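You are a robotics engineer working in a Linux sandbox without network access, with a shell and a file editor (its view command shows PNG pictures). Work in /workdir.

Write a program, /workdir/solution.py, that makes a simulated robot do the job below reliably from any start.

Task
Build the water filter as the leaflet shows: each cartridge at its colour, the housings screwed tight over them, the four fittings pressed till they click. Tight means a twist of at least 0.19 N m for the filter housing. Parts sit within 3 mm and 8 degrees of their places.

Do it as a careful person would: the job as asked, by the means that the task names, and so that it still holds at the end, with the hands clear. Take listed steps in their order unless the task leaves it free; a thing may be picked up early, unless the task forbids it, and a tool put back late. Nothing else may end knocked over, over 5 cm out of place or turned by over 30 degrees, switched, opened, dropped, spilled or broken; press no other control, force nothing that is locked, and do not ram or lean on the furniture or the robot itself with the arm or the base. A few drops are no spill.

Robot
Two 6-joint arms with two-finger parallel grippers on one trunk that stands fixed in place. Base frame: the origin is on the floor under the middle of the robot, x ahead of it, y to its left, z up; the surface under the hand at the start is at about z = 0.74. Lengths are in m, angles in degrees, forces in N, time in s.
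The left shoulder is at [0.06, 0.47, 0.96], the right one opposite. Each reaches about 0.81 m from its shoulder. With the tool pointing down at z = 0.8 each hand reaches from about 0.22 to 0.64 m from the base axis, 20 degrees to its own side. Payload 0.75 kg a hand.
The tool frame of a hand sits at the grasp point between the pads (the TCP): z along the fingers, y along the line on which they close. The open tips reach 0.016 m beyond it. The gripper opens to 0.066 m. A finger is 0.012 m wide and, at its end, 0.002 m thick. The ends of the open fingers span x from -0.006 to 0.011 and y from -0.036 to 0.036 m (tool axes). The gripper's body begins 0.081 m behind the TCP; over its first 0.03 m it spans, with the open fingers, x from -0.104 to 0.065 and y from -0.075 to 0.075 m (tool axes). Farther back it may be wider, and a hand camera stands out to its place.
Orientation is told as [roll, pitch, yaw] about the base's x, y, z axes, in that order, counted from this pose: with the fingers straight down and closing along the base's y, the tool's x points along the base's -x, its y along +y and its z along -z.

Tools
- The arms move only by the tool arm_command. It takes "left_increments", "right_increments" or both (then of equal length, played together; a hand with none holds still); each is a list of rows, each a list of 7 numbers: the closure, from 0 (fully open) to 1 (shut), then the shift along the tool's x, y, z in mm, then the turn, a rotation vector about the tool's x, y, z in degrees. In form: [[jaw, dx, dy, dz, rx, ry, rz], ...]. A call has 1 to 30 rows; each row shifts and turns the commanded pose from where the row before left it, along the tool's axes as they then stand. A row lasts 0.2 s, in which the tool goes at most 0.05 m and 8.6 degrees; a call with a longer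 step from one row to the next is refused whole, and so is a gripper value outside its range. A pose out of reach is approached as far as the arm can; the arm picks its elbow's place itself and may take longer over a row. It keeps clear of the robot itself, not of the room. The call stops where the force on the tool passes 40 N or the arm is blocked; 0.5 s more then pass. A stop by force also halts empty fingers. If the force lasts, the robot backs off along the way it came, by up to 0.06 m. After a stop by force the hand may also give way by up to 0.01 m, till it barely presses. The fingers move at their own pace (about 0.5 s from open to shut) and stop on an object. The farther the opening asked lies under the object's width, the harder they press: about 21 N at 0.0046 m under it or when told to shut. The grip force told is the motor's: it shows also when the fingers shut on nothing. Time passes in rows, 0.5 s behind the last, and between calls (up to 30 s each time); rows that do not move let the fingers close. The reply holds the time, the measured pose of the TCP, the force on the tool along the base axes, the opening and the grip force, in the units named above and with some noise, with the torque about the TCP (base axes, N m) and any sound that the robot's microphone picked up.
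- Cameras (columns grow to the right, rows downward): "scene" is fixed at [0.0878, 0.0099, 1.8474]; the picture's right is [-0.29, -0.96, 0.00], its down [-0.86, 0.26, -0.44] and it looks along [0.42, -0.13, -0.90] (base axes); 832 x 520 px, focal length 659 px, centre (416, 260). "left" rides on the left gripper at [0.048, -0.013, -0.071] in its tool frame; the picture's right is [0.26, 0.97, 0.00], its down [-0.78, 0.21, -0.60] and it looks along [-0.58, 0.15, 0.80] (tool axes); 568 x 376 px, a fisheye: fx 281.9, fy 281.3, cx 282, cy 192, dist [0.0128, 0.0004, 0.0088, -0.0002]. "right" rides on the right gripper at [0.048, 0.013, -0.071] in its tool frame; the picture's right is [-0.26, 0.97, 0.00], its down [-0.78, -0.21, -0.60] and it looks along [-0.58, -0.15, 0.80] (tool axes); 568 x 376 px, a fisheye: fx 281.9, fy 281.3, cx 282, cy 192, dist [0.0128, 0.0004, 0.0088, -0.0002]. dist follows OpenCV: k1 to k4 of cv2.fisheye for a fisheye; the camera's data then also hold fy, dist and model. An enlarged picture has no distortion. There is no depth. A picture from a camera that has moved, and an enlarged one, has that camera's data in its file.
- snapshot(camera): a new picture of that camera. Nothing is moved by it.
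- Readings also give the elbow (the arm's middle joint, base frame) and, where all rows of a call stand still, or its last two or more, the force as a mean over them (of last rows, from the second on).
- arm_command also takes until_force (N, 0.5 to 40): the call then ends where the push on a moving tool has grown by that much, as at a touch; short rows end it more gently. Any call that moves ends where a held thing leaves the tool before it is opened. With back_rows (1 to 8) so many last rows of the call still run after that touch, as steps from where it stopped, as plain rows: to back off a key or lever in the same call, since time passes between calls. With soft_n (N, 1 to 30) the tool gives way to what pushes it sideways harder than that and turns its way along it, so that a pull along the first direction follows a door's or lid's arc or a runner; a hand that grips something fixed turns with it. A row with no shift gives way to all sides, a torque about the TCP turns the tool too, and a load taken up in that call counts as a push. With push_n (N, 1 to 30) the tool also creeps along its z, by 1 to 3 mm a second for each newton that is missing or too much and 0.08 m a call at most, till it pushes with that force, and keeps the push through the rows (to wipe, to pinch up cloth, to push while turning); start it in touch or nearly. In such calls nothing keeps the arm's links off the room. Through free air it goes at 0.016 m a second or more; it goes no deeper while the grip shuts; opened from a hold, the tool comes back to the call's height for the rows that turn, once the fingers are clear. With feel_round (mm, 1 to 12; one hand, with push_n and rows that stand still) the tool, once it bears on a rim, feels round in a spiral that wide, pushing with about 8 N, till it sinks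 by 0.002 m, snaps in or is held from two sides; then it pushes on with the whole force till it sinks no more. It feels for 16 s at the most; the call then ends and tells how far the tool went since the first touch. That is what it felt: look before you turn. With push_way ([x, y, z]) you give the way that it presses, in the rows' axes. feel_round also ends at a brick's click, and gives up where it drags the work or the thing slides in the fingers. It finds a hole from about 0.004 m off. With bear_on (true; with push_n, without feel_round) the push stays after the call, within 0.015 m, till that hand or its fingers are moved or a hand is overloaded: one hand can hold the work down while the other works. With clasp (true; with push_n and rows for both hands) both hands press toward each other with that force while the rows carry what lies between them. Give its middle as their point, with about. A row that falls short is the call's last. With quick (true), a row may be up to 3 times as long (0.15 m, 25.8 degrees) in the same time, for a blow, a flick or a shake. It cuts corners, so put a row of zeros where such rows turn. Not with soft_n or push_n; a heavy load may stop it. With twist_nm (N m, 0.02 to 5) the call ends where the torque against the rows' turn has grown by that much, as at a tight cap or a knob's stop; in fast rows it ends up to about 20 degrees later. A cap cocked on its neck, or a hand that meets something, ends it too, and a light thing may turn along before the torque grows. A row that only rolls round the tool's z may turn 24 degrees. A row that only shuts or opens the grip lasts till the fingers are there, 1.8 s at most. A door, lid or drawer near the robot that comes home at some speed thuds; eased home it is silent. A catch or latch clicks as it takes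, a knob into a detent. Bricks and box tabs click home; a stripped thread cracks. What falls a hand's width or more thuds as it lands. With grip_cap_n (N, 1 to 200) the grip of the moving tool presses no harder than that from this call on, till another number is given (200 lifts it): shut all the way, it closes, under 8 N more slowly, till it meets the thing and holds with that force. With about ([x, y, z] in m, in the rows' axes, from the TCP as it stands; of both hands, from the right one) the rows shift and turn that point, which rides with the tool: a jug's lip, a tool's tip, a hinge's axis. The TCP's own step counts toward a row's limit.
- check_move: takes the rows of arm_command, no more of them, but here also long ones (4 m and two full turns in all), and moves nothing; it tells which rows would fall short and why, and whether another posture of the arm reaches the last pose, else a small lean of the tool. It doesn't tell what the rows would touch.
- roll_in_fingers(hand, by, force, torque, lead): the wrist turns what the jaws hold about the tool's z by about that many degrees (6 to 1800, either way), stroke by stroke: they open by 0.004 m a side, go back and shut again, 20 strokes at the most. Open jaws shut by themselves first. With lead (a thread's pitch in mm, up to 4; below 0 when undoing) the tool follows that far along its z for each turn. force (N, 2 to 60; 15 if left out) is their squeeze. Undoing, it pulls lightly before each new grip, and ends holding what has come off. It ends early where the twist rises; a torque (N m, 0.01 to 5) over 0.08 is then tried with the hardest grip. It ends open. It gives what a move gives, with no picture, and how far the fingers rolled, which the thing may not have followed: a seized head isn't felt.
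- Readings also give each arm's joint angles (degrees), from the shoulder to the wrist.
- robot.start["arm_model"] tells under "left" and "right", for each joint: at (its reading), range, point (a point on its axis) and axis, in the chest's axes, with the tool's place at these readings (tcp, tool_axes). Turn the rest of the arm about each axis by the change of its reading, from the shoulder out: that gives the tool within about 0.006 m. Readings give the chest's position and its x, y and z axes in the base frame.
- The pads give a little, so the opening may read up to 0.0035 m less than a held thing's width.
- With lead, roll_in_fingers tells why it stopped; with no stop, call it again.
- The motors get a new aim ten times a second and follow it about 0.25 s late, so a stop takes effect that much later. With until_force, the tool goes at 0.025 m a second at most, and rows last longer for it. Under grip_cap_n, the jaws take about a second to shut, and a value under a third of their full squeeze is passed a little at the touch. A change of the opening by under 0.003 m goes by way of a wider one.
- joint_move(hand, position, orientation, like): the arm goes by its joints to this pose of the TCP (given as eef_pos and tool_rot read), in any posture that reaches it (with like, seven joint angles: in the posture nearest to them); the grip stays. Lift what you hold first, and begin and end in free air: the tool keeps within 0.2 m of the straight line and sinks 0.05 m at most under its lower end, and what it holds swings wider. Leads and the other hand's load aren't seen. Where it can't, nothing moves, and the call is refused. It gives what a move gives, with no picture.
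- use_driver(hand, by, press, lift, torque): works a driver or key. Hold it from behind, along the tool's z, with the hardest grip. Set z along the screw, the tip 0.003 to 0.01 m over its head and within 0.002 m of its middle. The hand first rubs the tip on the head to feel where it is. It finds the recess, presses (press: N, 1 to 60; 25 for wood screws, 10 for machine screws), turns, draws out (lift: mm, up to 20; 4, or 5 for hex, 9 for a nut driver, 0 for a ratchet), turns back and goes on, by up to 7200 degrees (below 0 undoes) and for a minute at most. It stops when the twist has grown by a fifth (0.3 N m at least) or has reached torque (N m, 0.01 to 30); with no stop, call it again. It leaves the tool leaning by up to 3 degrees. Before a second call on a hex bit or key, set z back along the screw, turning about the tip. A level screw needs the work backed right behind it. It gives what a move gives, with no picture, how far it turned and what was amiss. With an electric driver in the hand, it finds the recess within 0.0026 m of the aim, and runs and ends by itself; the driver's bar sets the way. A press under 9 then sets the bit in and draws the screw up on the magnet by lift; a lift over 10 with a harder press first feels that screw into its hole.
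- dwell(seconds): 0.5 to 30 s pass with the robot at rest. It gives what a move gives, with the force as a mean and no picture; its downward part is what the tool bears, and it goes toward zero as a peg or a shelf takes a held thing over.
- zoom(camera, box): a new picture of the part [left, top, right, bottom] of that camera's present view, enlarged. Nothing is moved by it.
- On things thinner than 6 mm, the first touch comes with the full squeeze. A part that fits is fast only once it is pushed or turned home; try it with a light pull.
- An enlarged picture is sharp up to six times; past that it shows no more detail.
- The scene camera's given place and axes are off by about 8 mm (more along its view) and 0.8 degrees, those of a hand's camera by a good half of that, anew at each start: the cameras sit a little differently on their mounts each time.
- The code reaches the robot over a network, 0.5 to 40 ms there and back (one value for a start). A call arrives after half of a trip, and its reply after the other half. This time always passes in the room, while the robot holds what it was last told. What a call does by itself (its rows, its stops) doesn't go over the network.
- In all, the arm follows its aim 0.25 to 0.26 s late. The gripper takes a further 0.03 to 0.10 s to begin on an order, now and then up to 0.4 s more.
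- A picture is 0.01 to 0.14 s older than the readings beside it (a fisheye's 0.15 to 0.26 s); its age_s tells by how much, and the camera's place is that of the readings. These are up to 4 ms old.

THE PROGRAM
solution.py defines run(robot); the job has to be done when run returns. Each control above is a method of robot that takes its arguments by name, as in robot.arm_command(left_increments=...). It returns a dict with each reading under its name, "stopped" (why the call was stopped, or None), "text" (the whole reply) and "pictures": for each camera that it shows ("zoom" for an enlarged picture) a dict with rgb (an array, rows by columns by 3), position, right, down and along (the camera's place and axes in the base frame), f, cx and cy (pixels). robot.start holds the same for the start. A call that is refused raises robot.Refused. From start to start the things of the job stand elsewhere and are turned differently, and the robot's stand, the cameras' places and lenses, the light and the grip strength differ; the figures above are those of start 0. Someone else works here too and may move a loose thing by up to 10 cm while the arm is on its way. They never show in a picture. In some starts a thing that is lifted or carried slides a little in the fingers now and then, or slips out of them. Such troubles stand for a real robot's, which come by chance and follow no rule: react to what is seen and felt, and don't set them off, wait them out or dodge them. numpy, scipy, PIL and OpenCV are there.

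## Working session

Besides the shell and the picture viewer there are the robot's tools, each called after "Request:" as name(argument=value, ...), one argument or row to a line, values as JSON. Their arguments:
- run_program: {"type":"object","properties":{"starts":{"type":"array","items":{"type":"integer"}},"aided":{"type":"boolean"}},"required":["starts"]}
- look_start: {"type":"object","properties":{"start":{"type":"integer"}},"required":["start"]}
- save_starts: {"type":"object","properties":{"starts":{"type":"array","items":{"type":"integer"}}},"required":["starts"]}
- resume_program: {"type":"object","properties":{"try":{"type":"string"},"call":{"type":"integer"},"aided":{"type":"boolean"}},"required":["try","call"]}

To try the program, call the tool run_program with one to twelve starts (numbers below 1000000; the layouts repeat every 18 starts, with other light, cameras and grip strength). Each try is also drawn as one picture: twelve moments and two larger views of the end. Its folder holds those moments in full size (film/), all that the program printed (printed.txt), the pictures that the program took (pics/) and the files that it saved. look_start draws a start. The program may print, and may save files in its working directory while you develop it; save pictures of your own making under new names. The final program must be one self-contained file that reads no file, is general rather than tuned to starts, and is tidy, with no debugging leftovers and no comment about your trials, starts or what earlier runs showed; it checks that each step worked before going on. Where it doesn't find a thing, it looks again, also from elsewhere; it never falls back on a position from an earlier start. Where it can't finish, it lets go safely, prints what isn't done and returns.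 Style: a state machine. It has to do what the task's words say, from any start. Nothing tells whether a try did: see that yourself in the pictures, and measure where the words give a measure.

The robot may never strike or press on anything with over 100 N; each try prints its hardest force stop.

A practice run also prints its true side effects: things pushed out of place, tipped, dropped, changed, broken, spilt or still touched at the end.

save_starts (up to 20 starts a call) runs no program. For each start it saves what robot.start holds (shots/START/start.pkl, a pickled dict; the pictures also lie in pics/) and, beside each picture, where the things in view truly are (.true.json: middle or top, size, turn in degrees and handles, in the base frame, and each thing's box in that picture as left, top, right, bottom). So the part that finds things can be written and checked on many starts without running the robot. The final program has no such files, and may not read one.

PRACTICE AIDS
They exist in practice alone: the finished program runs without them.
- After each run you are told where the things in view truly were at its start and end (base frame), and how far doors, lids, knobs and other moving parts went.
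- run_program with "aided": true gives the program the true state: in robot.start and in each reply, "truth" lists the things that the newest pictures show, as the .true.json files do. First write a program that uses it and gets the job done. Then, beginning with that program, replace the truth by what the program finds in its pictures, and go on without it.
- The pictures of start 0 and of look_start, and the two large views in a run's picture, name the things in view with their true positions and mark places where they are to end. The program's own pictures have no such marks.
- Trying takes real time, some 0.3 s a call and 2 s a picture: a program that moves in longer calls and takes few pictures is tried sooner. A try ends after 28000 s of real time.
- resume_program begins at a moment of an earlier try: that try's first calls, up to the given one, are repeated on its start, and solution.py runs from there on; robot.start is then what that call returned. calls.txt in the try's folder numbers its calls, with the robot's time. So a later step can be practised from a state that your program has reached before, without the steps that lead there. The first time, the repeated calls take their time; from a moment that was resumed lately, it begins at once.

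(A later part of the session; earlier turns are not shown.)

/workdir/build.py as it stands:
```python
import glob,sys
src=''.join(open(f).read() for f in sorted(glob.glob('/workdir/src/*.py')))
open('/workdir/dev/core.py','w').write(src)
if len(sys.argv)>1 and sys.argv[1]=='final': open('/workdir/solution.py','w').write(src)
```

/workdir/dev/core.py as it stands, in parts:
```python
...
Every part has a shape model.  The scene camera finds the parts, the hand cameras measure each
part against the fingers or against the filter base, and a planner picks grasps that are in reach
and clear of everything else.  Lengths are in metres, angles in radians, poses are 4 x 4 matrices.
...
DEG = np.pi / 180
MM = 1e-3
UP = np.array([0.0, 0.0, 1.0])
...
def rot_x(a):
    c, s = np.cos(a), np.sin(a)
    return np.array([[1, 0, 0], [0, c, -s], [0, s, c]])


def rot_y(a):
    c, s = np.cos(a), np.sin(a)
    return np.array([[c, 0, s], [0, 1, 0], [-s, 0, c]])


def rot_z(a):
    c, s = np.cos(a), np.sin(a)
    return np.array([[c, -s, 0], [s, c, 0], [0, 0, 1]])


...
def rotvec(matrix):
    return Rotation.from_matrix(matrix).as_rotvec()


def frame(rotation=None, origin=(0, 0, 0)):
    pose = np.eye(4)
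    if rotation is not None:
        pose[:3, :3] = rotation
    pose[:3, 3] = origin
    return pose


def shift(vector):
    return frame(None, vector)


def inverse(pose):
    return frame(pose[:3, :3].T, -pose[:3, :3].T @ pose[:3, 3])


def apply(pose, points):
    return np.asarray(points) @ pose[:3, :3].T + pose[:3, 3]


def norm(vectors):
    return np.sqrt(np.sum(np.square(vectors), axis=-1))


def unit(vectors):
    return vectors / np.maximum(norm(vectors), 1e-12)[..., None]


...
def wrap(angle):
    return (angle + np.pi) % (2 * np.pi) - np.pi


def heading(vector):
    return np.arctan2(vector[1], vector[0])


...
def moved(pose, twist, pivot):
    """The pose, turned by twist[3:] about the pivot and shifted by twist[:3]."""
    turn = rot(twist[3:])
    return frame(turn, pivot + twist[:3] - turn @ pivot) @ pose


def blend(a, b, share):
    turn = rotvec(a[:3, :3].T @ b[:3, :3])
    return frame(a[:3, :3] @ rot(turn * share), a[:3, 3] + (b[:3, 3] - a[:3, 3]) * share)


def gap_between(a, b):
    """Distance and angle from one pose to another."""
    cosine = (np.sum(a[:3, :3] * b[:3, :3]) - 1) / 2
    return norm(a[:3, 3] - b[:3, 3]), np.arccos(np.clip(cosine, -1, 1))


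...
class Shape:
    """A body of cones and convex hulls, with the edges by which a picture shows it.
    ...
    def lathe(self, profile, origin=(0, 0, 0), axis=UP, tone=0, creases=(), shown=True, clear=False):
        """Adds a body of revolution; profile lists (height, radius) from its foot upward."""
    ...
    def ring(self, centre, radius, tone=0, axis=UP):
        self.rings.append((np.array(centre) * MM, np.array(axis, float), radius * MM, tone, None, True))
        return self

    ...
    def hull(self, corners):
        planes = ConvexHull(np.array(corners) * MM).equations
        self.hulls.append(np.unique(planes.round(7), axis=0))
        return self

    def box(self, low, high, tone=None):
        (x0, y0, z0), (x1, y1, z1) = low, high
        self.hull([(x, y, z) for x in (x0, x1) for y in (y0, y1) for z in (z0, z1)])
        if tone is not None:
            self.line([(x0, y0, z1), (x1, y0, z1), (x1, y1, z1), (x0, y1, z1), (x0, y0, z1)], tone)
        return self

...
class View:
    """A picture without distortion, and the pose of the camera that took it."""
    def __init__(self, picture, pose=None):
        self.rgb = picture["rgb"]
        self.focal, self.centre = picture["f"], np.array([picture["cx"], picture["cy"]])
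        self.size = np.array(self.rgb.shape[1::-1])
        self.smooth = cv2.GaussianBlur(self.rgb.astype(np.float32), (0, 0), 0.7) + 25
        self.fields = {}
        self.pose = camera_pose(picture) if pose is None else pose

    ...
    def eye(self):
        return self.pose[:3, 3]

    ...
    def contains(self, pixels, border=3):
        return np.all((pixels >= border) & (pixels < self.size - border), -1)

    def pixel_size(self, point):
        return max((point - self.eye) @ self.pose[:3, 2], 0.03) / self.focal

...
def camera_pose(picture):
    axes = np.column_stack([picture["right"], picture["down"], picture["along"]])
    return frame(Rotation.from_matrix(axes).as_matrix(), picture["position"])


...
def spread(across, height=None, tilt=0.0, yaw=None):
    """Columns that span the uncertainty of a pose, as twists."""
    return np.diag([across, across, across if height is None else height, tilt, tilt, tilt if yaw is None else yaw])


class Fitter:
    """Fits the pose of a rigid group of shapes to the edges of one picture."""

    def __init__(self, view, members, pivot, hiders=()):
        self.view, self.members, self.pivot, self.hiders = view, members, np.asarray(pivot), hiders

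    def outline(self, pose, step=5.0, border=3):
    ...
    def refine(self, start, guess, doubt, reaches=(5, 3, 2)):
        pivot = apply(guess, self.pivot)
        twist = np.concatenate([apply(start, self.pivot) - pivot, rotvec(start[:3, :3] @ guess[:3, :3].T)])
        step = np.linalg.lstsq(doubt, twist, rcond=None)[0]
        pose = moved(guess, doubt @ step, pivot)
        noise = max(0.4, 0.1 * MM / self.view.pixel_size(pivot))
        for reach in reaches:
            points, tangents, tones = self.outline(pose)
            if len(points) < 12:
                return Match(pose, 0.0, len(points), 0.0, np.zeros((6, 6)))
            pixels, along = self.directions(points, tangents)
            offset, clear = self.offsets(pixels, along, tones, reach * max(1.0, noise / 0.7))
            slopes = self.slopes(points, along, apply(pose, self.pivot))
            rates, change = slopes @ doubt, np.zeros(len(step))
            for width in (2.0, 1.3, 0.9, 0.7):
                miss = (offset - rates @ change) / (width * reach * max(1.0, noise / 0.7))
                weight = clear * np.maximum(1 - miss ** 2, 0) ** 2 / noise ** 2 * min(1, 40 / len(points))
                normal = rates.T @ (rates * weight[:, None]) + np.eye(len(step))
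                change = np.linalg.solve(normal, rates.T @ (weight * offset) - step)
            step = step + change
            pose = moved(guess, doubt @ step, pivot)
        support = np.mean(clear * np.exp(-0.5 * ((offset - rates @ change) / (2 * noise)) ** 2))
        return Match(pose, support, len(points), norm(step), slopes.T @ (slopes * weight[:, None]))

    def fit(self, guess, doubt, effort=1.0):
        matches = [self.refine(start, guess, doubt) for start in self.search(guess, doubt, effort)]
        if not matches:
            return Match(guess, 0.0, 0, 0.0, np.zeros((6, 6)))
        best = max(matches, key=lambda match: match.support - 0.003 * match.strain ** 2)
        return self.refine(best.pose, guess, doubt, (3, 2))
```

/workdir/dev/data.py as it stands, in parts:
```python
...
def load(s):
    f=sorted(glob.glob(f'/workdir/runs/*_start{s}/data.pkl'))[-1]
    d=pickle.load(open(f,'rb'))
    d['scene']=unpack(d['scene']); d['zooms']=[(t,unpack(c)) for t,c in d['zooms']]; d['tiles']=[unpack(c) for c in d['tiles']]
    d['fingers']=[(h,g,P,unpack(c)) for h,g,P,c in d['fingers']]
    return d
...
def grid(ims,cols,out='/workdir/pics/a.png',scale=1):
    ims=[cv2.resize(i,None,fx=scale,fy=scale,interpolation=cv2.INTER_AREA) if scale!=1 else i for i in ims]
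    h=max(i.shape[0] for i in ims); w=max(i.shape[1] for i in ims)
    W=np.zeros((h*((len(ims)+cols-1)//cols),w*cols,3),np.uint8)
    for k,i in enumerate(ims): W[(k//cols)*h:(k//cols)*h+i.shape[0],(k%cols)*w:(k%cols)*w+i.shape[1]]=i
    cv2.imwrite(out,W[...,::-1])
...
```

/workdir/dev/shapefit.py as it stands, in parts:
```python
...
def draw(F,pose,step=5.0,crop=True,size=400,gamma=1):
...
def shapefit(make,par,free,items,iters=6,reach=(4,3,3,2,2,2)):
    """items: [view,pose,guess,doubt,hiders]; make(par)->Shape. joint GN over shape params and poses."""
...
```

```bash
cd /workdir && python3 - <<'EOF'
s=open('src/a_geometry.py').read()
s=s.replace('''def blend(a, b, share):''','''def twist_between(a, b, pivot):
    """The twist about the pivot that takes pose a to pose b."""
    change = b @ inverse(a)
    return np.concatenate([apply(change, pivot) - pivot, rotvec(change[:3, :3])])


def twist_map(origin, point, axes):
    """Turns a twist about the origin, given in these axes, into a twist about the point."""
    return np.block([[axes, np.cross(axes.T, point - origin).T], [np.zeros((3, 3)), axes]])


def blend(a, b, share):''')
open('src/a_geometry.py','w').write(s)
s=open('src/c_vision.py').read()
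s=s.replace('''        self.fields = {}
''','''        self.blank = cv2.dilate(cv2.erode(np.uint8(self.rgb.max(2) == 0), np.ones((3, 3))), np.ones((13, 13))) > 0
        self.fields = {}
''')
s=s.replace('''        return np.all((pixels >= border) & (pixels < self.size - border), -1)
''','''        x, y = np.moveaxis(np.clip(pixels, 0, self.size - 1).astype(int), -1, 0)
        return np.all((pixels >= border) & (pixels < self.size - border), -1) & ~self.blank[y, x]
''')
s=s.replace('''    def __init__(self, view, members, pivot, hiders=()):
        self.view, self.members, self.pivot, self.hiders = view, members, np.asarray(pivot), hiders
''','''    def __init__(self, view, members, pivot, hiders=(), roughness=0.15 * MM):
        self.view, self.members, self.pivot = view, members, np.asarray(pivot)
        self.hiders, self.roughness = hiders, roughness
''')
s=s.replace('''        twist = np.concatenate([apply(start, self.pivot) - pivot, rotvec(start[:3, :3] @ guess[:3, :3].T)])
        step = np.linalg.lstsq(doubt, twist, rcond=None)[0]
''','''        step = np.linalg.lstsq(doubt, twist_between(guess, start, pivot), rcond=None)[0]
''')
s=s.replace('''        noise = max(0.4, 0.1 * MM / self.view.pixel_size(pivot))
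''','''        noise = max(0.4, 0.7 * self.roughness / self.view.pixel_size(pivot))
''')
s=s.replace("/ noise ** 2 * min(1, 40 / len(points))","/ noise ** 2 * min(1, 16 / len(points))")
open('src/c_vision.py','w').write(s)
EOF
cat > src/d_parts.py <<'EOF'


# ------------------------------------------------------------------------------------- parts

TABLE = 0.74
BOARD_THICKNESS = 9 * MM
BOSSES = [(-86, 24), (0, 24), (86, 24)]
INLET, VENT, TAP, OUTLET = (-104, -38), (-43, -38), (43, -38), (104, -38)
STEM = [(0, 3.7), (1.5, 4.9), (12.4, 4.9)]


def base_shape():
    """The origin is the middle of the top; x runs from IN to OUT and y toward the housings."""
    shape = Shape().box((-130, -62, -26.5), (130, 62, 0), tone=1)
    shape.line([(130, -62, -26.5), (-130, -62, -26.5), (-130, 62, -26.5), (130, 62, -26.5), (130, -62, -26.5)])
    for place in BOSSES:
        shape.lathe([(0, 26.7), (1.7, 26.7)], (*place, 0), tone=-1)
        shape.lathe([(0, 23.5), (9.7, 23.5)], (*place, 0))
        shape.lathe([(9.7, 6.3), (21.3, 6.3), (25.7, 3.7)], (*place, 0), tone=-1)
    for place in (INLET, VENT, OUTLET):
        shape.ring((*place, 0), 5.4, tone=-1)
    return shape.lathe([(0, 3.9), (12, 3.9), (14, 2.5)], (*TAP, 0), tone=-1)


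def cartridge_shape():
    return Shape().lathe([(0, 19.4), (91.2, 19.4)], creases=(0, 1)).ring((0, 0, 91.2), 8.75).ring((0, 0, 0), 8.75)


def housing_shape():
    shape = Shape().lathe([(0, 27.6), (16, 27.6)], creases=(0, 1))
    shape.lathe([(8, 27), (101, 27), (106.8, 24.4), (110.6, 17.5)], clear=True)
    return shape.lathe([(8, 23.9), (100.8, 23.9), (105.7, 20.6)])


def stopper_shape():
    return Shape().lathe(STEM + [(15.8, 8.2), (26.4, 8.2), (28.8, 7.2)], creases=(5,))


def knob_shape():
    return Shape().lathe([(0, 12), (1, 13.15), (16.8, 13.15), (19, 11.5)])


def elbow_shape():
    shape = Shape().lathe([(0, 3.8), (1.5, 5), (13.2, 5), (13.2, 9), (37, 9), (38.9, 7.4)])
    return shape.lathe([(0, 7.5), (21.8, 7.5), (21.8, 5.8), (25, 5.8)], (0, 0, 30.1), (1, 0, 0), creases=(2,))


def spout_shape():
    shape = Shape().lathe(STEM + [(12.4, 12.45), (29.7, 12.45), (35, 5.3), (35, 4.5), (79.8, 4.5)])
    arc = [(26 - 26 * np.cos(a), 0, 79.8 + 26 * np.sin(a)) for a in np.arange(9) * np.pi / 8]
    joints = np.array(arc + [(52, 0, 71)])
    for a, b in zip(joints, joints[1:]):
        shape.lathe([(0, 4.5), (norm(b - a), 4.5)], a, b - a)
    del shape.rings[-19:-1]
    return shape


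def finger_section(z):
    """Least and greatest x, inner and outer y of a shut finger at this z, in millimetres."""
    back = 16 - z
    return -1 - 0.36 * back, 9 + 0.196 * back, 0.1 * back, 1.7 + 0.441 * back


def finger_edges(gap):
    """The edges of the fingers that a hand camera sees clearly, in the tool frame."""
    (x0, x1, y0, y1), (u0, u1, v0, v1) = finger_section(16), finger_section(-34)
    chains = [[(u0, v0, -34), (x0, y0, 16), (x1, y0, 16)], [(x1, y1, 16), (u1, v1, -34)],
              [(-8.9, v0, -34), (2.7, 1.75, -1.8), (9, v0, -34)]]
    shape = Shape()
    for side in (1, -1):
        for chain in chains:
            shape.line((np.array(chain) + (0, gap / MM / 2, 0)) * (1, side, 1))
    return shape


def finger_bodies(gap):
    shape = Shape()
    corners = [(x, y, z) for z in (16, -55) for x in finger_section(z)[:2] for y in finger_section(z)[2:]]
    for side in (1, -1):
        shape.hull((np.array(corners) + (0, gap / MM / 2, 0)) * (1, side, 1))
    return shape


def gripper_balls(gap):
    """Centres and radii of balls that fill the hand, in the tool frame; the fingers come first."""
    balls = []
    for z in (15, 9, 1, -9, -21, -35, -50, -68):
        x0, x1, y0, y1 = finger_section(max(z, -55))
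        radius = (y1 - y0) / 2
        balls += [(x, side * (gap / MM / 2 + y0 + radius), z, radius)
                  for x in np.linspace(x0 + 0.7 * radius, x1 - 0.7 * radius, 3) for side in (1, -1)]
    balls += [(x, y, -93, 15) for x in (8, -24) for y in (-62, -31, 0, 31, 62)]
    balls += [(x, side * y, z, r) for x, y, z, r in ((52, 12, -79, 17), (-98, 8, -106, 21), (-78, 8, -116, 21)) for side in (1, -1)]
    balls += [(32, 0, -92, 16), (-52, 0, -115, 20), (-10, 0, -127, 42), (0, 0, -165, 38), (0, 0, -205, 42)]
    balls = np.array(balls) * MM
    return balls[:, :3], balls[:, 3]
EOF
cat > src/e_belief.py <<'EOF'


# ------------------------------------------------------------------------------------ belief

class Belief:
    """One Gaussian over the errors of all poses and calibrations, updated from picture fits."""

    SIZE = 160

    def __init__(self):
        self.covariance = np.zeros((self.SIZE, self.SIZE))
        self.members, self.used = [], 0

    def enrol(self, member, count):
        self.members.append(member)
        self.used += count
        return slice(self.used - count, self.used)

    def fade(self, slots, share, doubt):
        """Keeps this share of the errors in the slots and adds new, independent doubt."""
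        self.covariance[slots] *= share
        self.covariance[:, slots] *= share
        self.covariance[slots, slots] += doubt @ doubt.T

    def update(self, jacobian, prior, twist, information):
        """Takes in a fitted twist, which already weighs the picture against the prior."""
        link = self.covariance @ jacobian.T
        step = link @ np.linalg.solve(prior, twist)
        self.covariance -= link @ information @ np.linalg.solve(np.eye(6) + prior @ information, link.T)
        self.covariance = (self.covariance + self.covariance.T) / 2
        for member in self.members:
            member.correct(step[member.slots])


class Body:
    """Something with an uncertain pose in the frame of its parent, or of the robot."""

    def __init__(self, belief, local, doubt, parent=None, pivot=(0, 0, 0)):
        self.belief, self.slots, self.pivot = belief, belief.enrol(self, 6), np.array(pivot, float)
        self.put(local, doubt, parent)

    def put(self, local, doubt, parent=None):
        self.local, self.parent = local, parent
        self.belief.fade(self.slots, 0.0, doubt)

    def loosen(self, doubt):
        self.belief.fade(self.slots, 1.0, doubt)

    @property
    def pose(self):
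        return self.local if self.parent is None else self.parent.pose @ self.local

    @property
    def middle(self):
        return apply(self.pose, self.pivot)

    def jacobian(self, point):
        """The body's twist about the point, per unit of each error."""
        jacobian = np.zeros((6, Belief.SIZE)) if self.parent is None else self.parent.jacobian(point)
        axes = np.eye(3) if self.parent is None else self.parent.pose[:3, :3]
        jacobian[:, self.slots] += twist_map(self.middle, point, axes)
        return jacobian

    def correct(self, step):
        self.local = moved(self.local, step, apply(self.local, self.pivot))
EOF
cat > src/f_arm.py <<'EOF'


# -------------------------------------------------------------------------------------- arms

SHOULDERS = {"left": np.array([0.06, 0.47, 0.96]), "right": np.array([0.06, -0.47, 0.96])}
UPPER_ARM, UPPER_ARM_BEND = np.hypot(0.05955, 0.3), np.arctan2(0.05955, 0.3)
FOREARM, HAND = 0.3, 0.2
WRIST_TO_TOOL = np.array([[0, 0, 1.0], [0, 1, 0], [-1, 0, 0]])
TOOL_DOWN = np.diag([-1.0, 1, -1])
JOINT_LOW = np.array([-100, -60, 22, -125, 14, -165]) * DEG
JOINT_HIGH = np.array([100, 66, 160, 125, 120, 165]) * DEG
PLAY = np.array([0.1, 1.05, 0.45, 0.2, 0.12, 0.2]) * DEG     # half the friction band of each joint
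SAG = np.array([0.0, -0.6, 0.05, 0.0, 0.0, 0.0]) * DEG       # where that band's middle lies
STIFFNESS = np.array([43.0, 80, 150, 10, 37, 10])            # N m per radian
OPEN = 0.066


def chain(shoulder, angles):
    """The tool pose at these joint angles, and each joint's axis and a point on it."""
    waist = rot_z(angles[0])
    elbow = shoulder + waist @ rot_y(angles[1] + UPPER_ARM_BEND) @ (UP * UPPER_ARM)
    forearm = waist @ rot_y(angles[1] + angles[2] - np.pi / 2)
    wrist = elbow + forearm[:, 0] * FOREARM
    hand = forearm @ rot_x(angles[3]) @ rot_y(angles[4])
    tool = hand @ rot_x(angles[5]) @ WRIST_TO_TOOL
    axes = np.array([UP, waist[:, 1], waist[:, 1], forearm[:, 0], hand[:, 1], hand[:, 0]])
    return frame(tool, wrist + tool[:, 2] * HAND), axes, np.array([shoulder, shoulder, elbow, wrist, wrist, wrist])


def joint_angles(shoulder, poses):
    """Joint angles for tool poses, with the elbow up and the wrist bent forward."""
    tool = poses[..., :3, :3]
    x, y, z = np.moveaxis(poses[..., :3, 3] - tool[..., 2] * HAND - shoulder, -1, 0)
    waist, out = np.arctan2(y, x), np.hypot(x, y)
    span = np.hypot(out, z)
    rise = np.arctan2(z, out) + np.arccos(np.clip((UPPER_ARM ** 2 + span ** 2 - FOREARM ** 2) / (2 * UPPER_ARM * span), -1, 1))
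    pitch = np.arctan2(UPPER_ARM * np.sin(rise) - z, out - UPPER_ARM * np.cos(rise))
    ahead = np.stack([np.cos(waist) * np.cos(pitch), np.sin(waist) * np.cos(pitch), -np.sin(pitch)], -1)
    left = np.stack([-np.sin(waist), np.cos(waist), 0 * waist], -1)
    wrist = np.stack([ahead, left, np.cross(ahead, left)], -2) @ tool @ WRIST_TO_TOOL.T
    lift = np.pi / 2 - rise - UPPER_ARM_BEND
    return np.stack([waist, lift, pitch + np.pi / 2 - lift, np.arctan2(wrist[..., 1, 0], -wrist[..., 2, 0]),
                     np.arccos(np.clip(wrist[..., 0, 0], -1, 1)), np.arctan2(wrist[..., 0, 1], wrist[..., 0, 2])], -1)


def joint_margin(angles):
    return np.minimum(angles - JOINT_LOW, JOINT_HIGH - angles).min(-1)


class Arm:
    """One arm: its calibration, and motion that makes up for the friction in its joints."""

    CALIBRATION = np.diag([*(np.array([0.8, 0.6, 0.5, 2, 1.5, 2]) * DEG), *[2.5 * MM] * 3])
    SLACK = spread(0.5 * MM, tilt=0.15 * DEG)

    def __init__(self, robot, belief, side):
        self.robot, self.belief, self.side = robot, belief, side
        self.errors = np.zeros(15)      # joint offsets, shift of the shoulder, unexplained twist
        self.slots = belief.enrol(self, 15)
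        self.slack_slots = slice(self.slots.start + 9, self.slots.stop)
        belief.fade(slice(self.slots.start, self.slack_slots.start), 0.0, self.CALIBRATION)
        belief.fade(self.slack_slots, 0.0, self.SLACK)
        self.jaw, self.held, self.lead = 0.0, None, np.zeros(6)
        self.readings = None
        self.take(robot.start)
        self.lens = robot.start["pictures"][side]
        self.mount = inverse(self.read_pose(robot.start)) @ camera_pose(self.lens)
        doubt = twist_map(np.zeros(3), np.zeros(3), self.mount[:3, :3]) @ spread(2.7 * MM, 4.5 * MM, 0.3 * DEG)
        self.camera = Body(belief, self.mount, doubt, self)

    # -- where the tool is

    def read_pose(self, reply):
        turn = Rotation.from_euler("xyz", reply[self.side + "_tool_rot"], degrees=True).as_matrix()
        return frame(turn @ TOOL_DOWN, reply[self.side + "_eef_pos"])

    def take(self, reply):
        self.reply, self.gap = reply, reply[self.side + "_finger_gap"]
        self.note(self.read_pose(reply))

    def note(self, read_pose):
        readings = joint_angles(SHOULDERS[self.side], read_pose)
        if self.readings is not None:
            share = np.exp(-norm(wrap(readings - self.readings)) / 0.8)
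            self.errors[9:] *= share
            self.belief.fade(self.slack_slots, share, self.SLACK * np.sqrt(1 - share ** 2))
        self.readings = readings

    @property
    def shoulder(self):
        return SHOULDERS[self.side] + self.errors[6:9]

    @property
    def angles(self):
        return self.readings + self.errors[:6]

    @property
    def pose(self):
        return self.tool_at(self.angles)

    def tool_at(self, angles):
        pose = chain(self.shoulder, angles)[0]
        return moved(pose, self.errors[9:], pose[:3, 3])

    def solve(self, pose):
        return joint_angles(self.shoulder, moved(pose, -self.errors[9:], pose[:3, 3]))

    def joint_twists(self, point):
        _, axes, places = chain(self.shoulder, self.angles)
        return np.vstack([np.cross(axes, point - places).T, axes.T])

    def jacobian(self, point):
        jacobian = np.zeros((6, Belief.SIZE))
        slack = twist_map(self.pose[:3, 3], point, np.eye(3))
        jacobian[:, self.slots] = np.hstack([self.joint_twists(point), np.eye(6, 3), slack])
        return jacobian

    def correct(self, step):
        self.errors += step

    # -- motion

    def command(self, aims, pace=1.0, rest=0, **options):
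        """Leads the motors' aim through these joint readings, in rows of allowed length."""
        aim = self.readings + self.lead
        last, rows = chain(SHOULDERS[self.side], aim + SAG)[0], []
        for goal in aims:
            distance, angle = gap_between(last, chain(SHOULDERS[self.side], goal + SAG)[0])
            count = int(max(distance / 0.04, angle / (7.5 * DEG), np.abs(goal - aim).max() / (8 * DEG)) / pace) + 1
            for share in np.arange(1, count + 1) / count:
                pose = chain(SHOULDERS[self.side], aim + (goal - aim) * share + SAG)[0]
                step, last = inverse(last) @ pose, pose
                rows.append([self.jaw, *(step[:3, 3] / MM).tolist(), *(rotvec(step[:3, :3]) / DEG).tolist()])
            aim = goal
        rows += [[self.jaw, 0, 0, 0, 0, 0, 0]] * rest
        for first in range(0, len(rows), 30):
            self.take(self.robot.arm_command(**{self.side + "_increments": rows[first:first + 30]}, **options))
            if self.reply["stopped"]:
                self.lead = np.zeros(6)
                return False
        self.lead = aim - self.readings
        return True

    def follow(self, path, pace=1.0, rest=0, careful=False):
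        """Moves through true joint angles; careful takes up the joints' play before it starts."""
        here, lead, aims = self.readings, self.lead, []
        for goal in np.array(path) - self.errors[:6]:
            lead = np.clip(lead + (goal - here) / (0.08 * DEG) * PLAY, -PLAY, PLAY)
            if careful and not aims and np.abs(lead - self.lead).max() > 0.3 * DEG:
                aims.append(here + lead)
            aims.append(goal + lead)
            here = goal
        arrived = self.command(aims, pace, rest)
        self.lead = np.clip(self.lead, -PLAY, PLAY)
        return arrived

    def line(self, goal, step=0.02, rest=0):
        """Moves straight to the pose, about this far in each row."""
        start = self.pose
        distance, angle = gap_between(start, goal)
        count = int(max(distance / step, angle / (6 * DEG))) + 1
        return self.follow([self.solve(blend(start, goal, (k + 1) / count)) for k in range(count)], rest=rest, careful=True)

    def settle(self, goal, tolerance, point=(0, 0, 0), tries=3):
        """Corrects the pose until this point of the tool is within the tolerance."""
        for _ in range(tries):
            if norm(apply(self.pose, point) - apply(goal, point)) < tolerance or not self.line(goal):
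                break

    def grip(self, opening, **options):
        self.jaw = float(np.clip(1 - opening / OPEN, 0, 1))
        self.command([], rest=1, **options)

    def push(self, force, point, rows=4, rest=1):
        """Leans on what the tool touches, with this force at this point and no torque."""
        lead = self.joint_twists(point)[:3].T @ force / STIFFNESS
        lead += np.clip(lead * 5, -PLAY, PLAY)
        return self.command([self.readings + self.lead + (lead - self.lead) * (k + 1) / rows for k in range(rows)], rest=rest)

    # -- seeing

    def look(self, points, least=0.2):
        """An enlarged picture from the hand camera that takes in these points."""
        local = apply(inverse(self.camera.pose), points)
        flat = np.clip(local[:, :2] / np.maximum(local[:, 2:], 0.01), (-1.3, -0.75), (1.3, 0.75))
        (u, v), half = (flat.min(0) + flat.max(0)) / 2, max(np.ptp(flat, axis=0).max() / 2, least)
        ends = np.array([(u - half, v), (u + half, v)])
        ends *= (self.lens["f"] * np.arctan(norm(ends)) / np.maximum(norm(ends), 1e-9))[:, None]
        height, width = self.lens["rgb"].shape[:2]
        left, right = np.clip(ends[:, 0] + self.lens["cx"], 0, width).tolist()
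        middle = float(np.clip(ends[:, 1].mean() + self.lens["cy"], 12, height - 12))
        picture = self.robot.zoom(camera=self.side, box=[left, middle - 10, right, middle + 10])["pictures"]["zoom"]
        before = self.readings
        self.note(camera_pose(picture) @ inverse(self.mount))
        self.lead -= self.readings - before
        return View(picture, self.camera.pose)
EOF
cat > dev/lab.py <<'EOF'
from core import *
import pickle
np.set_printoptions(precision=2,suppress=True,linewidth=200)
SH=dict(base=base_shape(),cartridge=cartridge_shape(),housing=housing_shape(),stopper=stopper_shape(),knob=knob_shape(),elbow=elbow_shape(),spout=spout_shape())
MID=dict(base=(0,0,0),cartridge=(0,0,45.6),housing=(0,0,55.5),stopper=(0,0,14.5),knob=(0,0,9.5),elbow=(8,0,19.5),spout=(22,0,55))
def tool(yaw,lean=0,roll=0): return rot_z(yaw*DEG)@rot_y(-lean*DEG)@TOOL_DOWN@rot_z(roll*DEG)
def up(p,dz): return shift(UP*dz)@p
class Lab:
    def __init__(s,robot):
        s.rb=robot; s.B=Belief(); s.arms={h:Arm(robot,s.B,h) for h in ('left','right')}; s.things={}; s.n=0
        s.fingers={h:Body(s.B,np.eye(4),np.zeros((6,6)),a) for h,a in s.arms.items()}
    def truth(s,name=None,pic=False):
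        r=s.rb.snapshot(camera='scene'); s.T=r['truth']; s.sc=r['pictures']['scene']
        return [t for t in s.T if name is None or name in t['name']]
    def show(s,*names):
        s.truth()
        print('   truth',' | '.join(f"{t['name']} {t['centre']} y{t.get('yaw')} t{t.get('tilt')} z{t.get('foot_top_z')}" for t in s.T if any(n in t['name'] for n in names)))
    def thing(s,key,kind,pose,doubt):
        b=Body(s.B,pose,doubt,None,np.array(MID[kind])*MM); b.shape=SH[kind]; s.things[key]=b; return b
    def measure(s,A,v,b,shape=None,hide=True,rough=.15,effort=1,least=.4,tag=''):
        v.pose=A.camera.pose; piv=b.middle; H=b.jacobian(piv)-A.camera.jacobian(piv); N=spread(.15*MM,tilt=.05*DEG)
        S=H@s.B.covariance@H.T+N@N
        hid=[(finger_bodies(A.gap),A.pose,1*MM)]+[(o.shape,o.pose,1*MM) for o in s.things.values() if o is not b] if hide else []
        F=Fitter(v,[(shape or b.shape,np.eye(4))],b.pivot,hid,rough*MM); m=F.fit(b.pose,np.linalg.cholesky(S),effort)
        tw=twist_between(b.pose,m.pose,piv)
        print(f'   see {tag} sup {m.support:.2f} n {m.count} strain {m.strain:.1f}',tw[:3]/MM,tw[3:]/DEG)
        import shapefit; s.n+=1; cv2.imwrite(f'v{s.n:02d}_{tag}.jpg',shapefit.draw(F,m.pose,crop=False,size=568)[...,::-1])
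        if m.support>least: s.B.update(H,S,tw,m.information)
        return m
    def see_fingers(s,A):
        v=A.look(apply(A.pose,[(0,.05,-.02),(0,-.05,-.02),(0,0,.03)])); s.measure(A,v,s.fingers[A.side],finger_edges(A.gap),False,effort=3,tag='fingers')
    def see(s,A,key,r=.05,at=None,**k):
        b=s.things[key]; c=b.middle if at is None else at
        v=A.look(c+np.vstack([np.eye(3),-np.eye(3)])*r); s.measure(A,v,b,tag=key,**k); return v
    def go(s,A,pose,rest=1):
        q=A.solve(pose); assert joint_margin(q)>-10*DEG,q/DEG
        A.follow([q],rest=rest); s.err(A,pose,'go')
    def err(s,A,pose,tag):
        t=twist_between(pose,A.pose,pose[:3,3]); r=A.reply
        print(f"  {tag} t{r['time_s']} err",t[:3]/MM,t[3:]/DEG,'F',r[A.side+'_contact_force'],'gap',A.gap,r[A.side+'_finger_force'],r['stopped'] or '',s.sound(r))
    def sound(s,r): return ' '.join(l for l in r['text'].split('\n') if 'sound' in l.lower() or 'click' in l.lower() or 'heard' in l.lower())
    def line(s,A,pose,step=.02,rest=0,tag='line'):
        A.line(pose,step,rest); s.err(A,pose,tag)
    def start(s,sides=('right',)):
        T=s.truth(); t=[t for t in T if t['name']=='filter base'][0]
        b=s.thing('base','base',frame(rot_z(t['yaw']*DEG),[*t['centre'][:2],t['centre'][2]+.0012]),spread(.5*MM,.7*MM,.3*DEG,.4*DEG))
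        for h in sides:
            A=s.arms[h]; s.see_fingers(A); c=b.middle; az=heading(c-A.shoulder)/DEG; u=unit((c-A.shoulder)*[1,1,0])
            for dy,lean,roll,back,z in ((0,20,0,.07,.94),(35,30,-60,.09,.93),(-30,25,60,.05,.92)):
                s.go(A,frame(tool(az+dy,lean,roll),[*(c-u*back)[:2],z])); s.see(A,'base',.13,effort=3)
            print('errors',A.errors[:6]/DEG,A.errors[6:9]/MM)
    def upright(s,key,kind,t):
        return s.thing(key,kind,shift([*t['centre'][:2],t['foot_top_z'][0]]),spread(.7*MM,.5*MM,.3*DEG))
    def attach(s,A,key):
        b=s.things[key]; b.put(inverse(A.pose)@b.pose,spread(1.5*MM,tilt=2.5*DEG),A)
    def detach(s,A,key):
        b=s.things[key]; b.put(b.pose,spread(1*MM,tilt=1*DEG))
EOF
python3 build.py; cat > solution.py <<'EOF'
import sys; sys.path.insert(0,'/workdir/dev')
from lab import *
def run(robot):
    L=Lab(robot); L.start(); A=L.arms['right']; base=L.things['base']
    # lift the base by the middle boss, closing along the base's y
    yaw=heading(base.pose[:3,0])/DEG
    G=frame(tool(yaw),apply(base.pose,np.array([-4,24,19])*MM))
    L.go(A,up(G,.05)); L.see(A,'base',.1); G=frame(tool(yaw),apply(base.pose,np.array([4,24,19])*MM))
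    L.line(A,up(G,.012)); L.line(A,G,.006); A.settle(G,.001); L.err(A,G,'settled')
    A.grip(0); L.err(A,G,'shut'); L.attach(A,'base'); L.see(A,'base',.1); print(base.local[:3,3]/MM)
    L.line(A,up(G,.02),.008); L.line(A,up(G,.04),.008,1); base.loosen(spread(2*MM,tilt=3*DEG)); L.see(A,'base',.1); L.show('base','board')
    G2=frame(tool(yaw-35),G[:3,3]+[.02,.005,0]); L.line(A,up(G2,.04),.02,1);  base.loosen(spread(2*MM,tilt=3*DEG)); L.see(A,'base',.1); L.show('base','board')
    L.line(A,up(G2,.008),.01); L.line(A,up(G2,-.003),.004); L.detach(A,'base'); A.grip(OPEN); L.line(A,up(G2,.06),rest=1); base.loosen(spread(3*MM,tilt=2*DEG)); L.see(A,'base',.1); L.show('base','board')
    print(A.reply['text'])
EOF
```

```text
(no output)
```

Request:
run_program(
  starts=[0],
  aided=true,
)

```text
start 0: the program ran to its end; ended at 36 s after 31 calls; force stops 0; side effects: none; picture: runs/009_start0/film.png
truly, at the start (base frame, m): filter base middle [0.417, -0.107, 0.778], turned 19.0 degrees; sediment cartridge middle [0.359, 0.043, 0.795], turned -155.0 degrees; carbon cartridge middle [0.497, 0.166, 0.795], turned 13.0 degrees; fine cartridge middle [0.569, 0.124, 0.795], turned 22.0 degrees; filter housing middle [0.45, -0.27, 0.804], turned 97.0 degrees; filter housing middle [0.53, -0.4, 0.804], turned -90.0 degrees; filter housing middle [0.738, -0.334, 0.795], turned 111.0 degrees; vent stopper middle [0.296, 0.081, 0.754], turned -150.0 degrees; tap knob middle [0.528, -0.297, 0.758], turned -172.0 degrees; inlet elbow middle [0.651, 0.129, 0.757], turned -102.0 degrees; spout middle [0.365, -0.357, 0.759], turned 12.0 degrees; folded teal t-shirt middle [0.423, -0.558, 0.771], turned -89.0 degrees; folded teal t-shirt middle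 [0.416, -0.553, 0.75], turned -91.0 degrees; red long-sleeved top middle [0.55, 0.298, 0.768], its own corners (two of the hem, then the upper outer ends) [[0.563, 0.214, 0.744], [0.519, 0.223, 0.741], [0.477, 0.302, 0.755], [0.548, 0.358, 0.755]], the middle of its top edge [0.469, 0.319, 0.753], 15% lying open; water filter parts board middle [0.48, -0.12, 0.752], turned -90.0 degrees; yellow t-shirt middle [0.643, -0.545, 0.769], its own corners (two of the hem, then the upper outer ends) [[0.692, -0.565, 0.742], [0.626, -0.56, 0.741], [0.558, -0.565, 0.741], [0.709, -0.507, 0.741]], the middle of its top edge [0.589, -0.53, 0.762], 20% lying open
truly, at the end (base frame, m): filter base middle [0.397, -0.141, 0.778], turned 21.0 degrees; sediment cartridge middle [0.347, 0.023, 0.795], turned -155.0 degrees; carbon cartridge middle [0.484, 0.147, 0.795], turned 13.0 degrees; fine cartridge middle [0.557, 0.105, 0.795], turned 23.0 degrees; filter housing middle [0.441, -0.29, 0.804], turned 97.0 degrees; filter housing middle [0.522, -0.419, 0.804], turned -89.0 degrees; filter housing middle [0.738, -0.334, 0.795], turned 111.0 degrees; vent stopper middle [0.292, 0.08, 0.754], turned -153.0 degrees; tap knob middle [0.52, -0.316, 0.758], turned -171.0 degrees; inlet elbow middle [0.639, 0.112, 0.757], turned -101.0 degrees; spout middle [0.357, -0.377, 0.759], turned 13.0 degrees; water filter parts board middle [0.47, -0.14, 0.752], turned -89.0 degrees; red long-sleeved top middle [0.55, 0.298, 0.768], its own corners (two of the hem, then the upper outer ends) [[0.563, 0.214, 0.744], [0.519, 0.223, 0.741], [0.477, 0.302, 0.755], [0.548, 0.358, 0.755]], the middle of its top edge [0.469, 0.319, 0.753], 15% lying open; water filter leaflet middle [0.855, -0.047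, 0.873], turned -78.0 degrees
4] gap 0.0658 0.0  
  line t20.3 err [ 1.59  0.47 -2.19] [-0.09  0.24  0.01] F [0.5, 0.4, 7.1] gap 0.0658 0.1  
  settled t22.9 err [-0.56 -0.94 -0.73] [-0.29  0.17  0.1 ] F [-1.5, -3.4, -2.1] gap 0.0664 0.0  
  shut t24.3 err [-1.05 -0.26 -0.65] [-0.27  0.08  0.09] F [1.1, 1.0, -0.5] gap 0.0476 21.4  
   see base sup 0.80 n 507 strain 0.4 [-0.57 -0.14  0.04] [-0.17 -0.23 -0.02]
[  3.48 -24.06  18.3 ]
  line t25.8 err [ -5.95  -5.25 -19.81] [-1.62  1.53  0.51] F [-1.2, -1.3, -11.8] gap 0.0476 20.9  
  line t27.9 err [0.84 1.74 8.53] [ 0.64 -0.37 -0.21] F [-2.0, -2.9, 0.1] gap 0.0 16.6 stopped in row 7 (right hand): the held thing left the tool; the commanded pose is now the measured one 
   see base sup 0.11 n 235 strain 2.0 [ 1.73 -0.18 -0.84] [ 4.11 -1.57  2.92]
   truth filter base [0.411, -0.113, 0.778] y19.0 t0 z[0.749, 0.808] | water filter parts board [0.48, -0.12, 0.752] y-90.0 t0 z[0.74, 0.765]
  line t30.4 err [ -0.78  -1.82 -10.34] [-0.96  0.69  0.06] F [-6.7, -8.6, -0.6] gap 0.0 15.9  
   see base sup 0.13 n 230 strain 2.3 [-4.48  1.07 -0.36] [1.43 0.71 6.84]
   truth filter base [0.411, -0.113, 0.778] y19.0 t0 z[0.749, 0.808] | water filter parts board [0.48, -0.12, 0.752] y-90.0 t0 z[0.74, 0.765]
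  line t32.1 err [-0.25 -0.71 -7.05] [-0.68  0.72 -0.08] F [2.5, 1.8, 4.3] gap 0.0 16.3  
  line t33.2 err [0.65 0.26 0.46] [ 0.25 -0.25 -0.08] F [6.9, 6.5, 7.9] gap 0.0 15.6  
  line t36.1 err [ -3.41  -3.24 -18.76] [-1.53  1.11  0.47] F [-0.8, -0.2, -3.9] gap 0.0658 0.0  
   see base sup 0.05 n 625 strain 2.0 [-3.73 -3.22 -4.16] [0.57 1.17 0.18]
   truth filter base [0.397, -0.141, 0.778] y21.0 t0 z[0.749, 0.808] | water filter parts board [0.47, -0.14, 0.752] y-89.0 t0 z[0.74, 0.765]
time_s: 36.1
left_eef_pos: [0.3954, 0.605, 0.9642]
left_tool_rot: [-0.9, 1.8, 0.1]
left_contact_force: [0.0, 0.5, -0.1]
left_wrist_torque: [0.02, 0.0, -0.02]
left_finger_gap: 0.0661
left_finger_force: 0.0
left_joint angles: [-22.0, 4.5, 0.0, 103.1, 0.1, 74.5, -22.0]
left_elbow: [0.1374, 0.4999, 1.2541]
right_eef_pos: [0.4292, -0.0751, 0.8418]
right_tool_rot: [-2.7, -3.6, -15.1]
right_contact_force: [-0.8, -0.2, -3.9]
right_wrist_torque: [0.14, -0.04, 0.03]
right_finger_gap: 0.0658
right_finger_force: 0.0
right_joint angles: [48.6, 45.6, 0.0, 61.2, -4.6, 74.1, 65.0]
right_elbow: [0.2295, -0.2772, 1.1256]
right joints allow a turn about the tool's z of: [110.0, -240.0]
chest position: [-0.0001, -0.0, 0.96]
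chest axes: [[1.0, 0.0, 0.0], [0.0, 1.0, 0.0], [0.0, 0.0, 1.0]]
```

```bash
cd /workdir && head -16 runs/009_start0/printed.txt | cut -c1-170; ls runs/009_start0; python3 - <<'EOF'
import cv2,glob,sys
sys.path.insert(0,'dev'); import data
data.grid([cv2.imread(f)[...,::-1] for f in sorted(glob.glob('runs/009_start0/v*.jpg'))[3:9]],3,scale=.8)
EOF
```

```text
   see fingers sup 0.96 n 311 strain 1.9 [0.06 4.41 0.82] [ 0.23 -0.21 -0.1 ]
  go t2.5 err [-2.42 -2.49 -2.6 ] [-0.71  0.56 -0.21] F [1.4, -0.5, 3.1] gap 0.0658 0.1  
   see base sup 0.88 n 706 strain 3.3 [5.44 2.2  3.7 ] [-1.67 -3.03  1.01]
  go t6.8 err [ 1.09  0.96 -1.53] [ 0.24 -0.22  0.45] F [5.9, 3.7, -0.6] gap 0.0658 0.1  
   see base sup 0.86 n 631 strain 1.3 [-0.3  -0.15 -0.31] [-0.38 -0.03 -0.07]
  go t14.5 err [ 1.68  0.91 -0.57] [-0.07 -0.1  -0.48] F [-3.9, -5.9, 0.3] gap 0.0658 0.2  
   see base sup 0.83 n 567 strain 2.1 [-0.02  2.13  1.57] [ 0.23 -0.09  0.02]
errors [-1.66  0.17  0.11  4.29  0.73 -2.22] [ 2.06 -2.55 -0.42]
  go t17.8 err [ 2.12  1.5  -1.41] [-0.26 -0.14  0.  ] F [-6.2, -7.9, -0.7] gap 0.0658 0.1  
   see base sup 0.85 n 647 strain 1.3 [ 0.39 -0.35 -0.8 ] [-0.07 -0.06 -0.03]
  line t19.2 err [-1.82 -0.78 -5.3 ] [-0.7   0.52 -0.3 ] F [-5.5, -5.7, 0.4] gap 0.0658 0.0  
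  line t20.3 err [ 1.59  0.47 -2.19] [-0.09  0.24  0.01] F [0.5, 0.4, 7.1] gap 0.0658 0.1  
  settled t22.9 err [-0.56 -0.94 -0.73] [-0.29  0.17  0.1 ] F [-1.5, -3.4, -2.1] gap 0.0664 0.0  
  shut t24.3 err [-1.05 -0.26 -0.65] [-0.27  0.08  0.09] F [1.1, 1.0, -0.5] gap 0.0476 21.4  
   see base sup 0.80 n 507 strain 0.4 [-0.57 -0.14  0.04] [-0.17 -0.23 -0.02]
[  3.48 -24.06  18.3 ]
calls.txt
film
film.png
pics
printed.txt
solution.py
v01_fingers.jpg
v02_base.jpg
v03_base.jpg
v04_base.jpg
v05_base.jpg
v06_base.jpg
v07_base.jpg
v08_base.jpg
v09_base.jpg
```

View /workdir/pics/a.png

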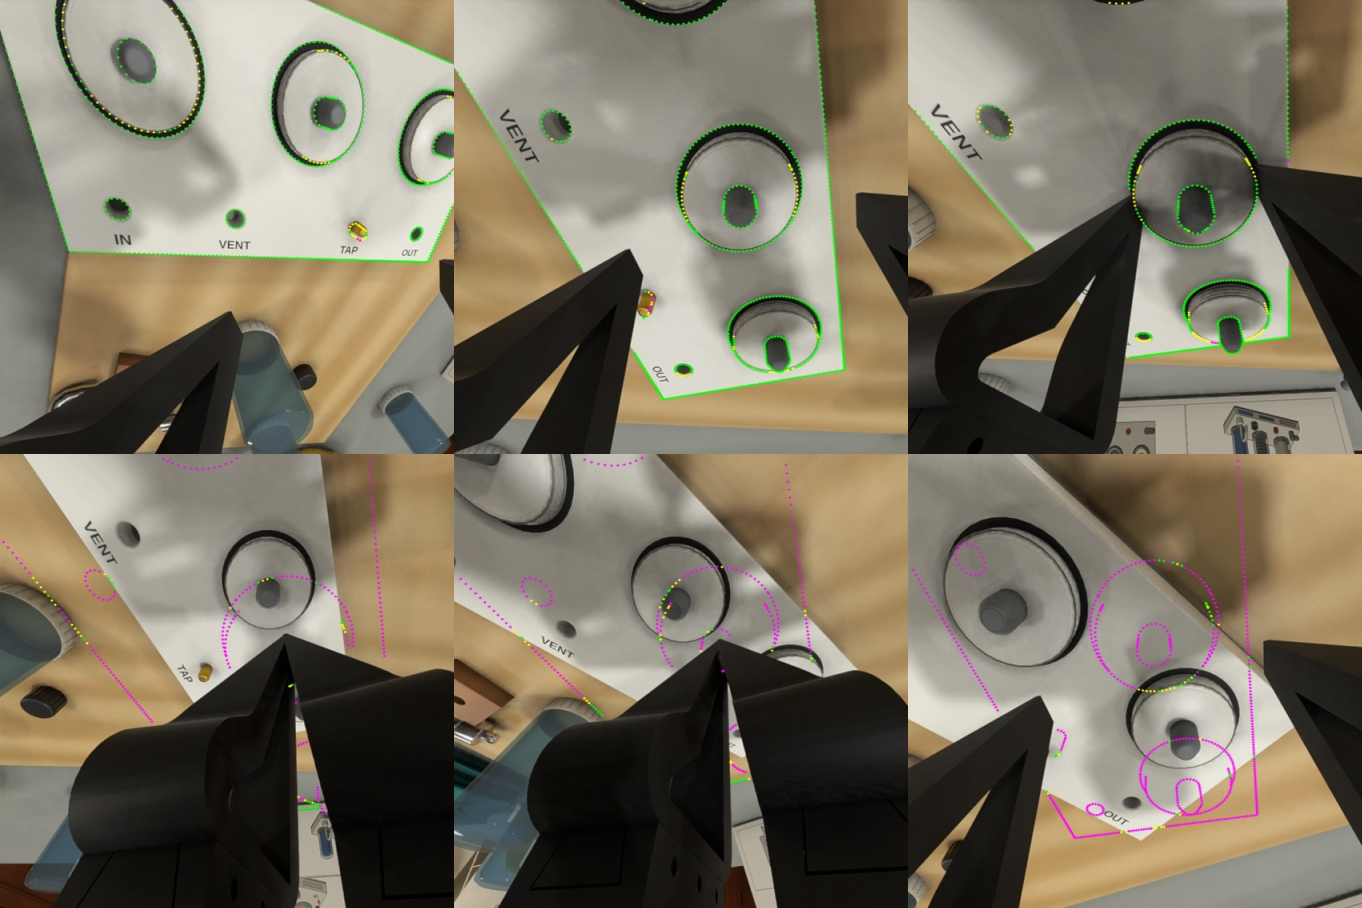

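```bash
cd /workdir
cat >> dev/lab.py <<'EOF'
    def save(s,name):
        rb=s.rb; s.rb=None
        for a in s.arms.values(): a.robot=None
        pickle.dump(s,open(f'/workdir/dev/{name}.lab','wb')); s.rb=rb
        for a in s.arms.values(): a.robot=rb
        print('saved',name,'at t',[a.reply['time_s'] for a in s.arms.values()])
def restore(robot,name):
    s=pickle.load(open(f'/workdir/dev/{name}.lab','rb')); s.rb=robot
    for a in s.arms.values(): a.robot=robot
    return s
EOF
cat > solution.py <<'EOF'
import sys; sys.path.insert(0,'/workdir/dev')
from lab import *
def run(robot):
    L=Lab(robot); L.start(); A=L.arms['right']; base=L.things['base']
    yaw=heading(base.pose[:3,0])/DEG
    G=frame(tool(yaw),apply(base.pose,np.array([4,24,18.5])*MM))
    L.go(A,up(G,.05)); L.see(A,'base',.1); L.save('cal0'); G=frame(tool(yaw),apply(base.pose,np.array([4,24,18.5])*MM))
    L.line(A,up(G,.014)); L.line(A,up(G,.002),.006); A.settle(G,.001); L.err(A,G,'settled')
    A.grip(0); L.err(A,G,'shut'); L.save('grip0')
    q0=A.readings.copy(); J=A.joint_twists(apply(base.pose,np.array([0,24,3])*MM))
    for F in (3,6,9,12,15,18,21,24,27):
        lead=J[:3].T@(UP*F)/STIFFNESS; lead+=np.clip(lead*5,-PLAY,PLAY)
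        ok=A.command([q0+lead],rest=2); L.err(A,G,f'pull {F}'); print('      ',A.reply.get('right_mean force'),A.reply['right_wrist_torque'],lead/DEG,(A.readings-q0)/DEG)
        if not ok: break
        if F in(12,18): base.loosen(spread(2*MM,tilt=2*DEG)); L.see(A,'base',.1)
EOF
```

```text
(no output)
```

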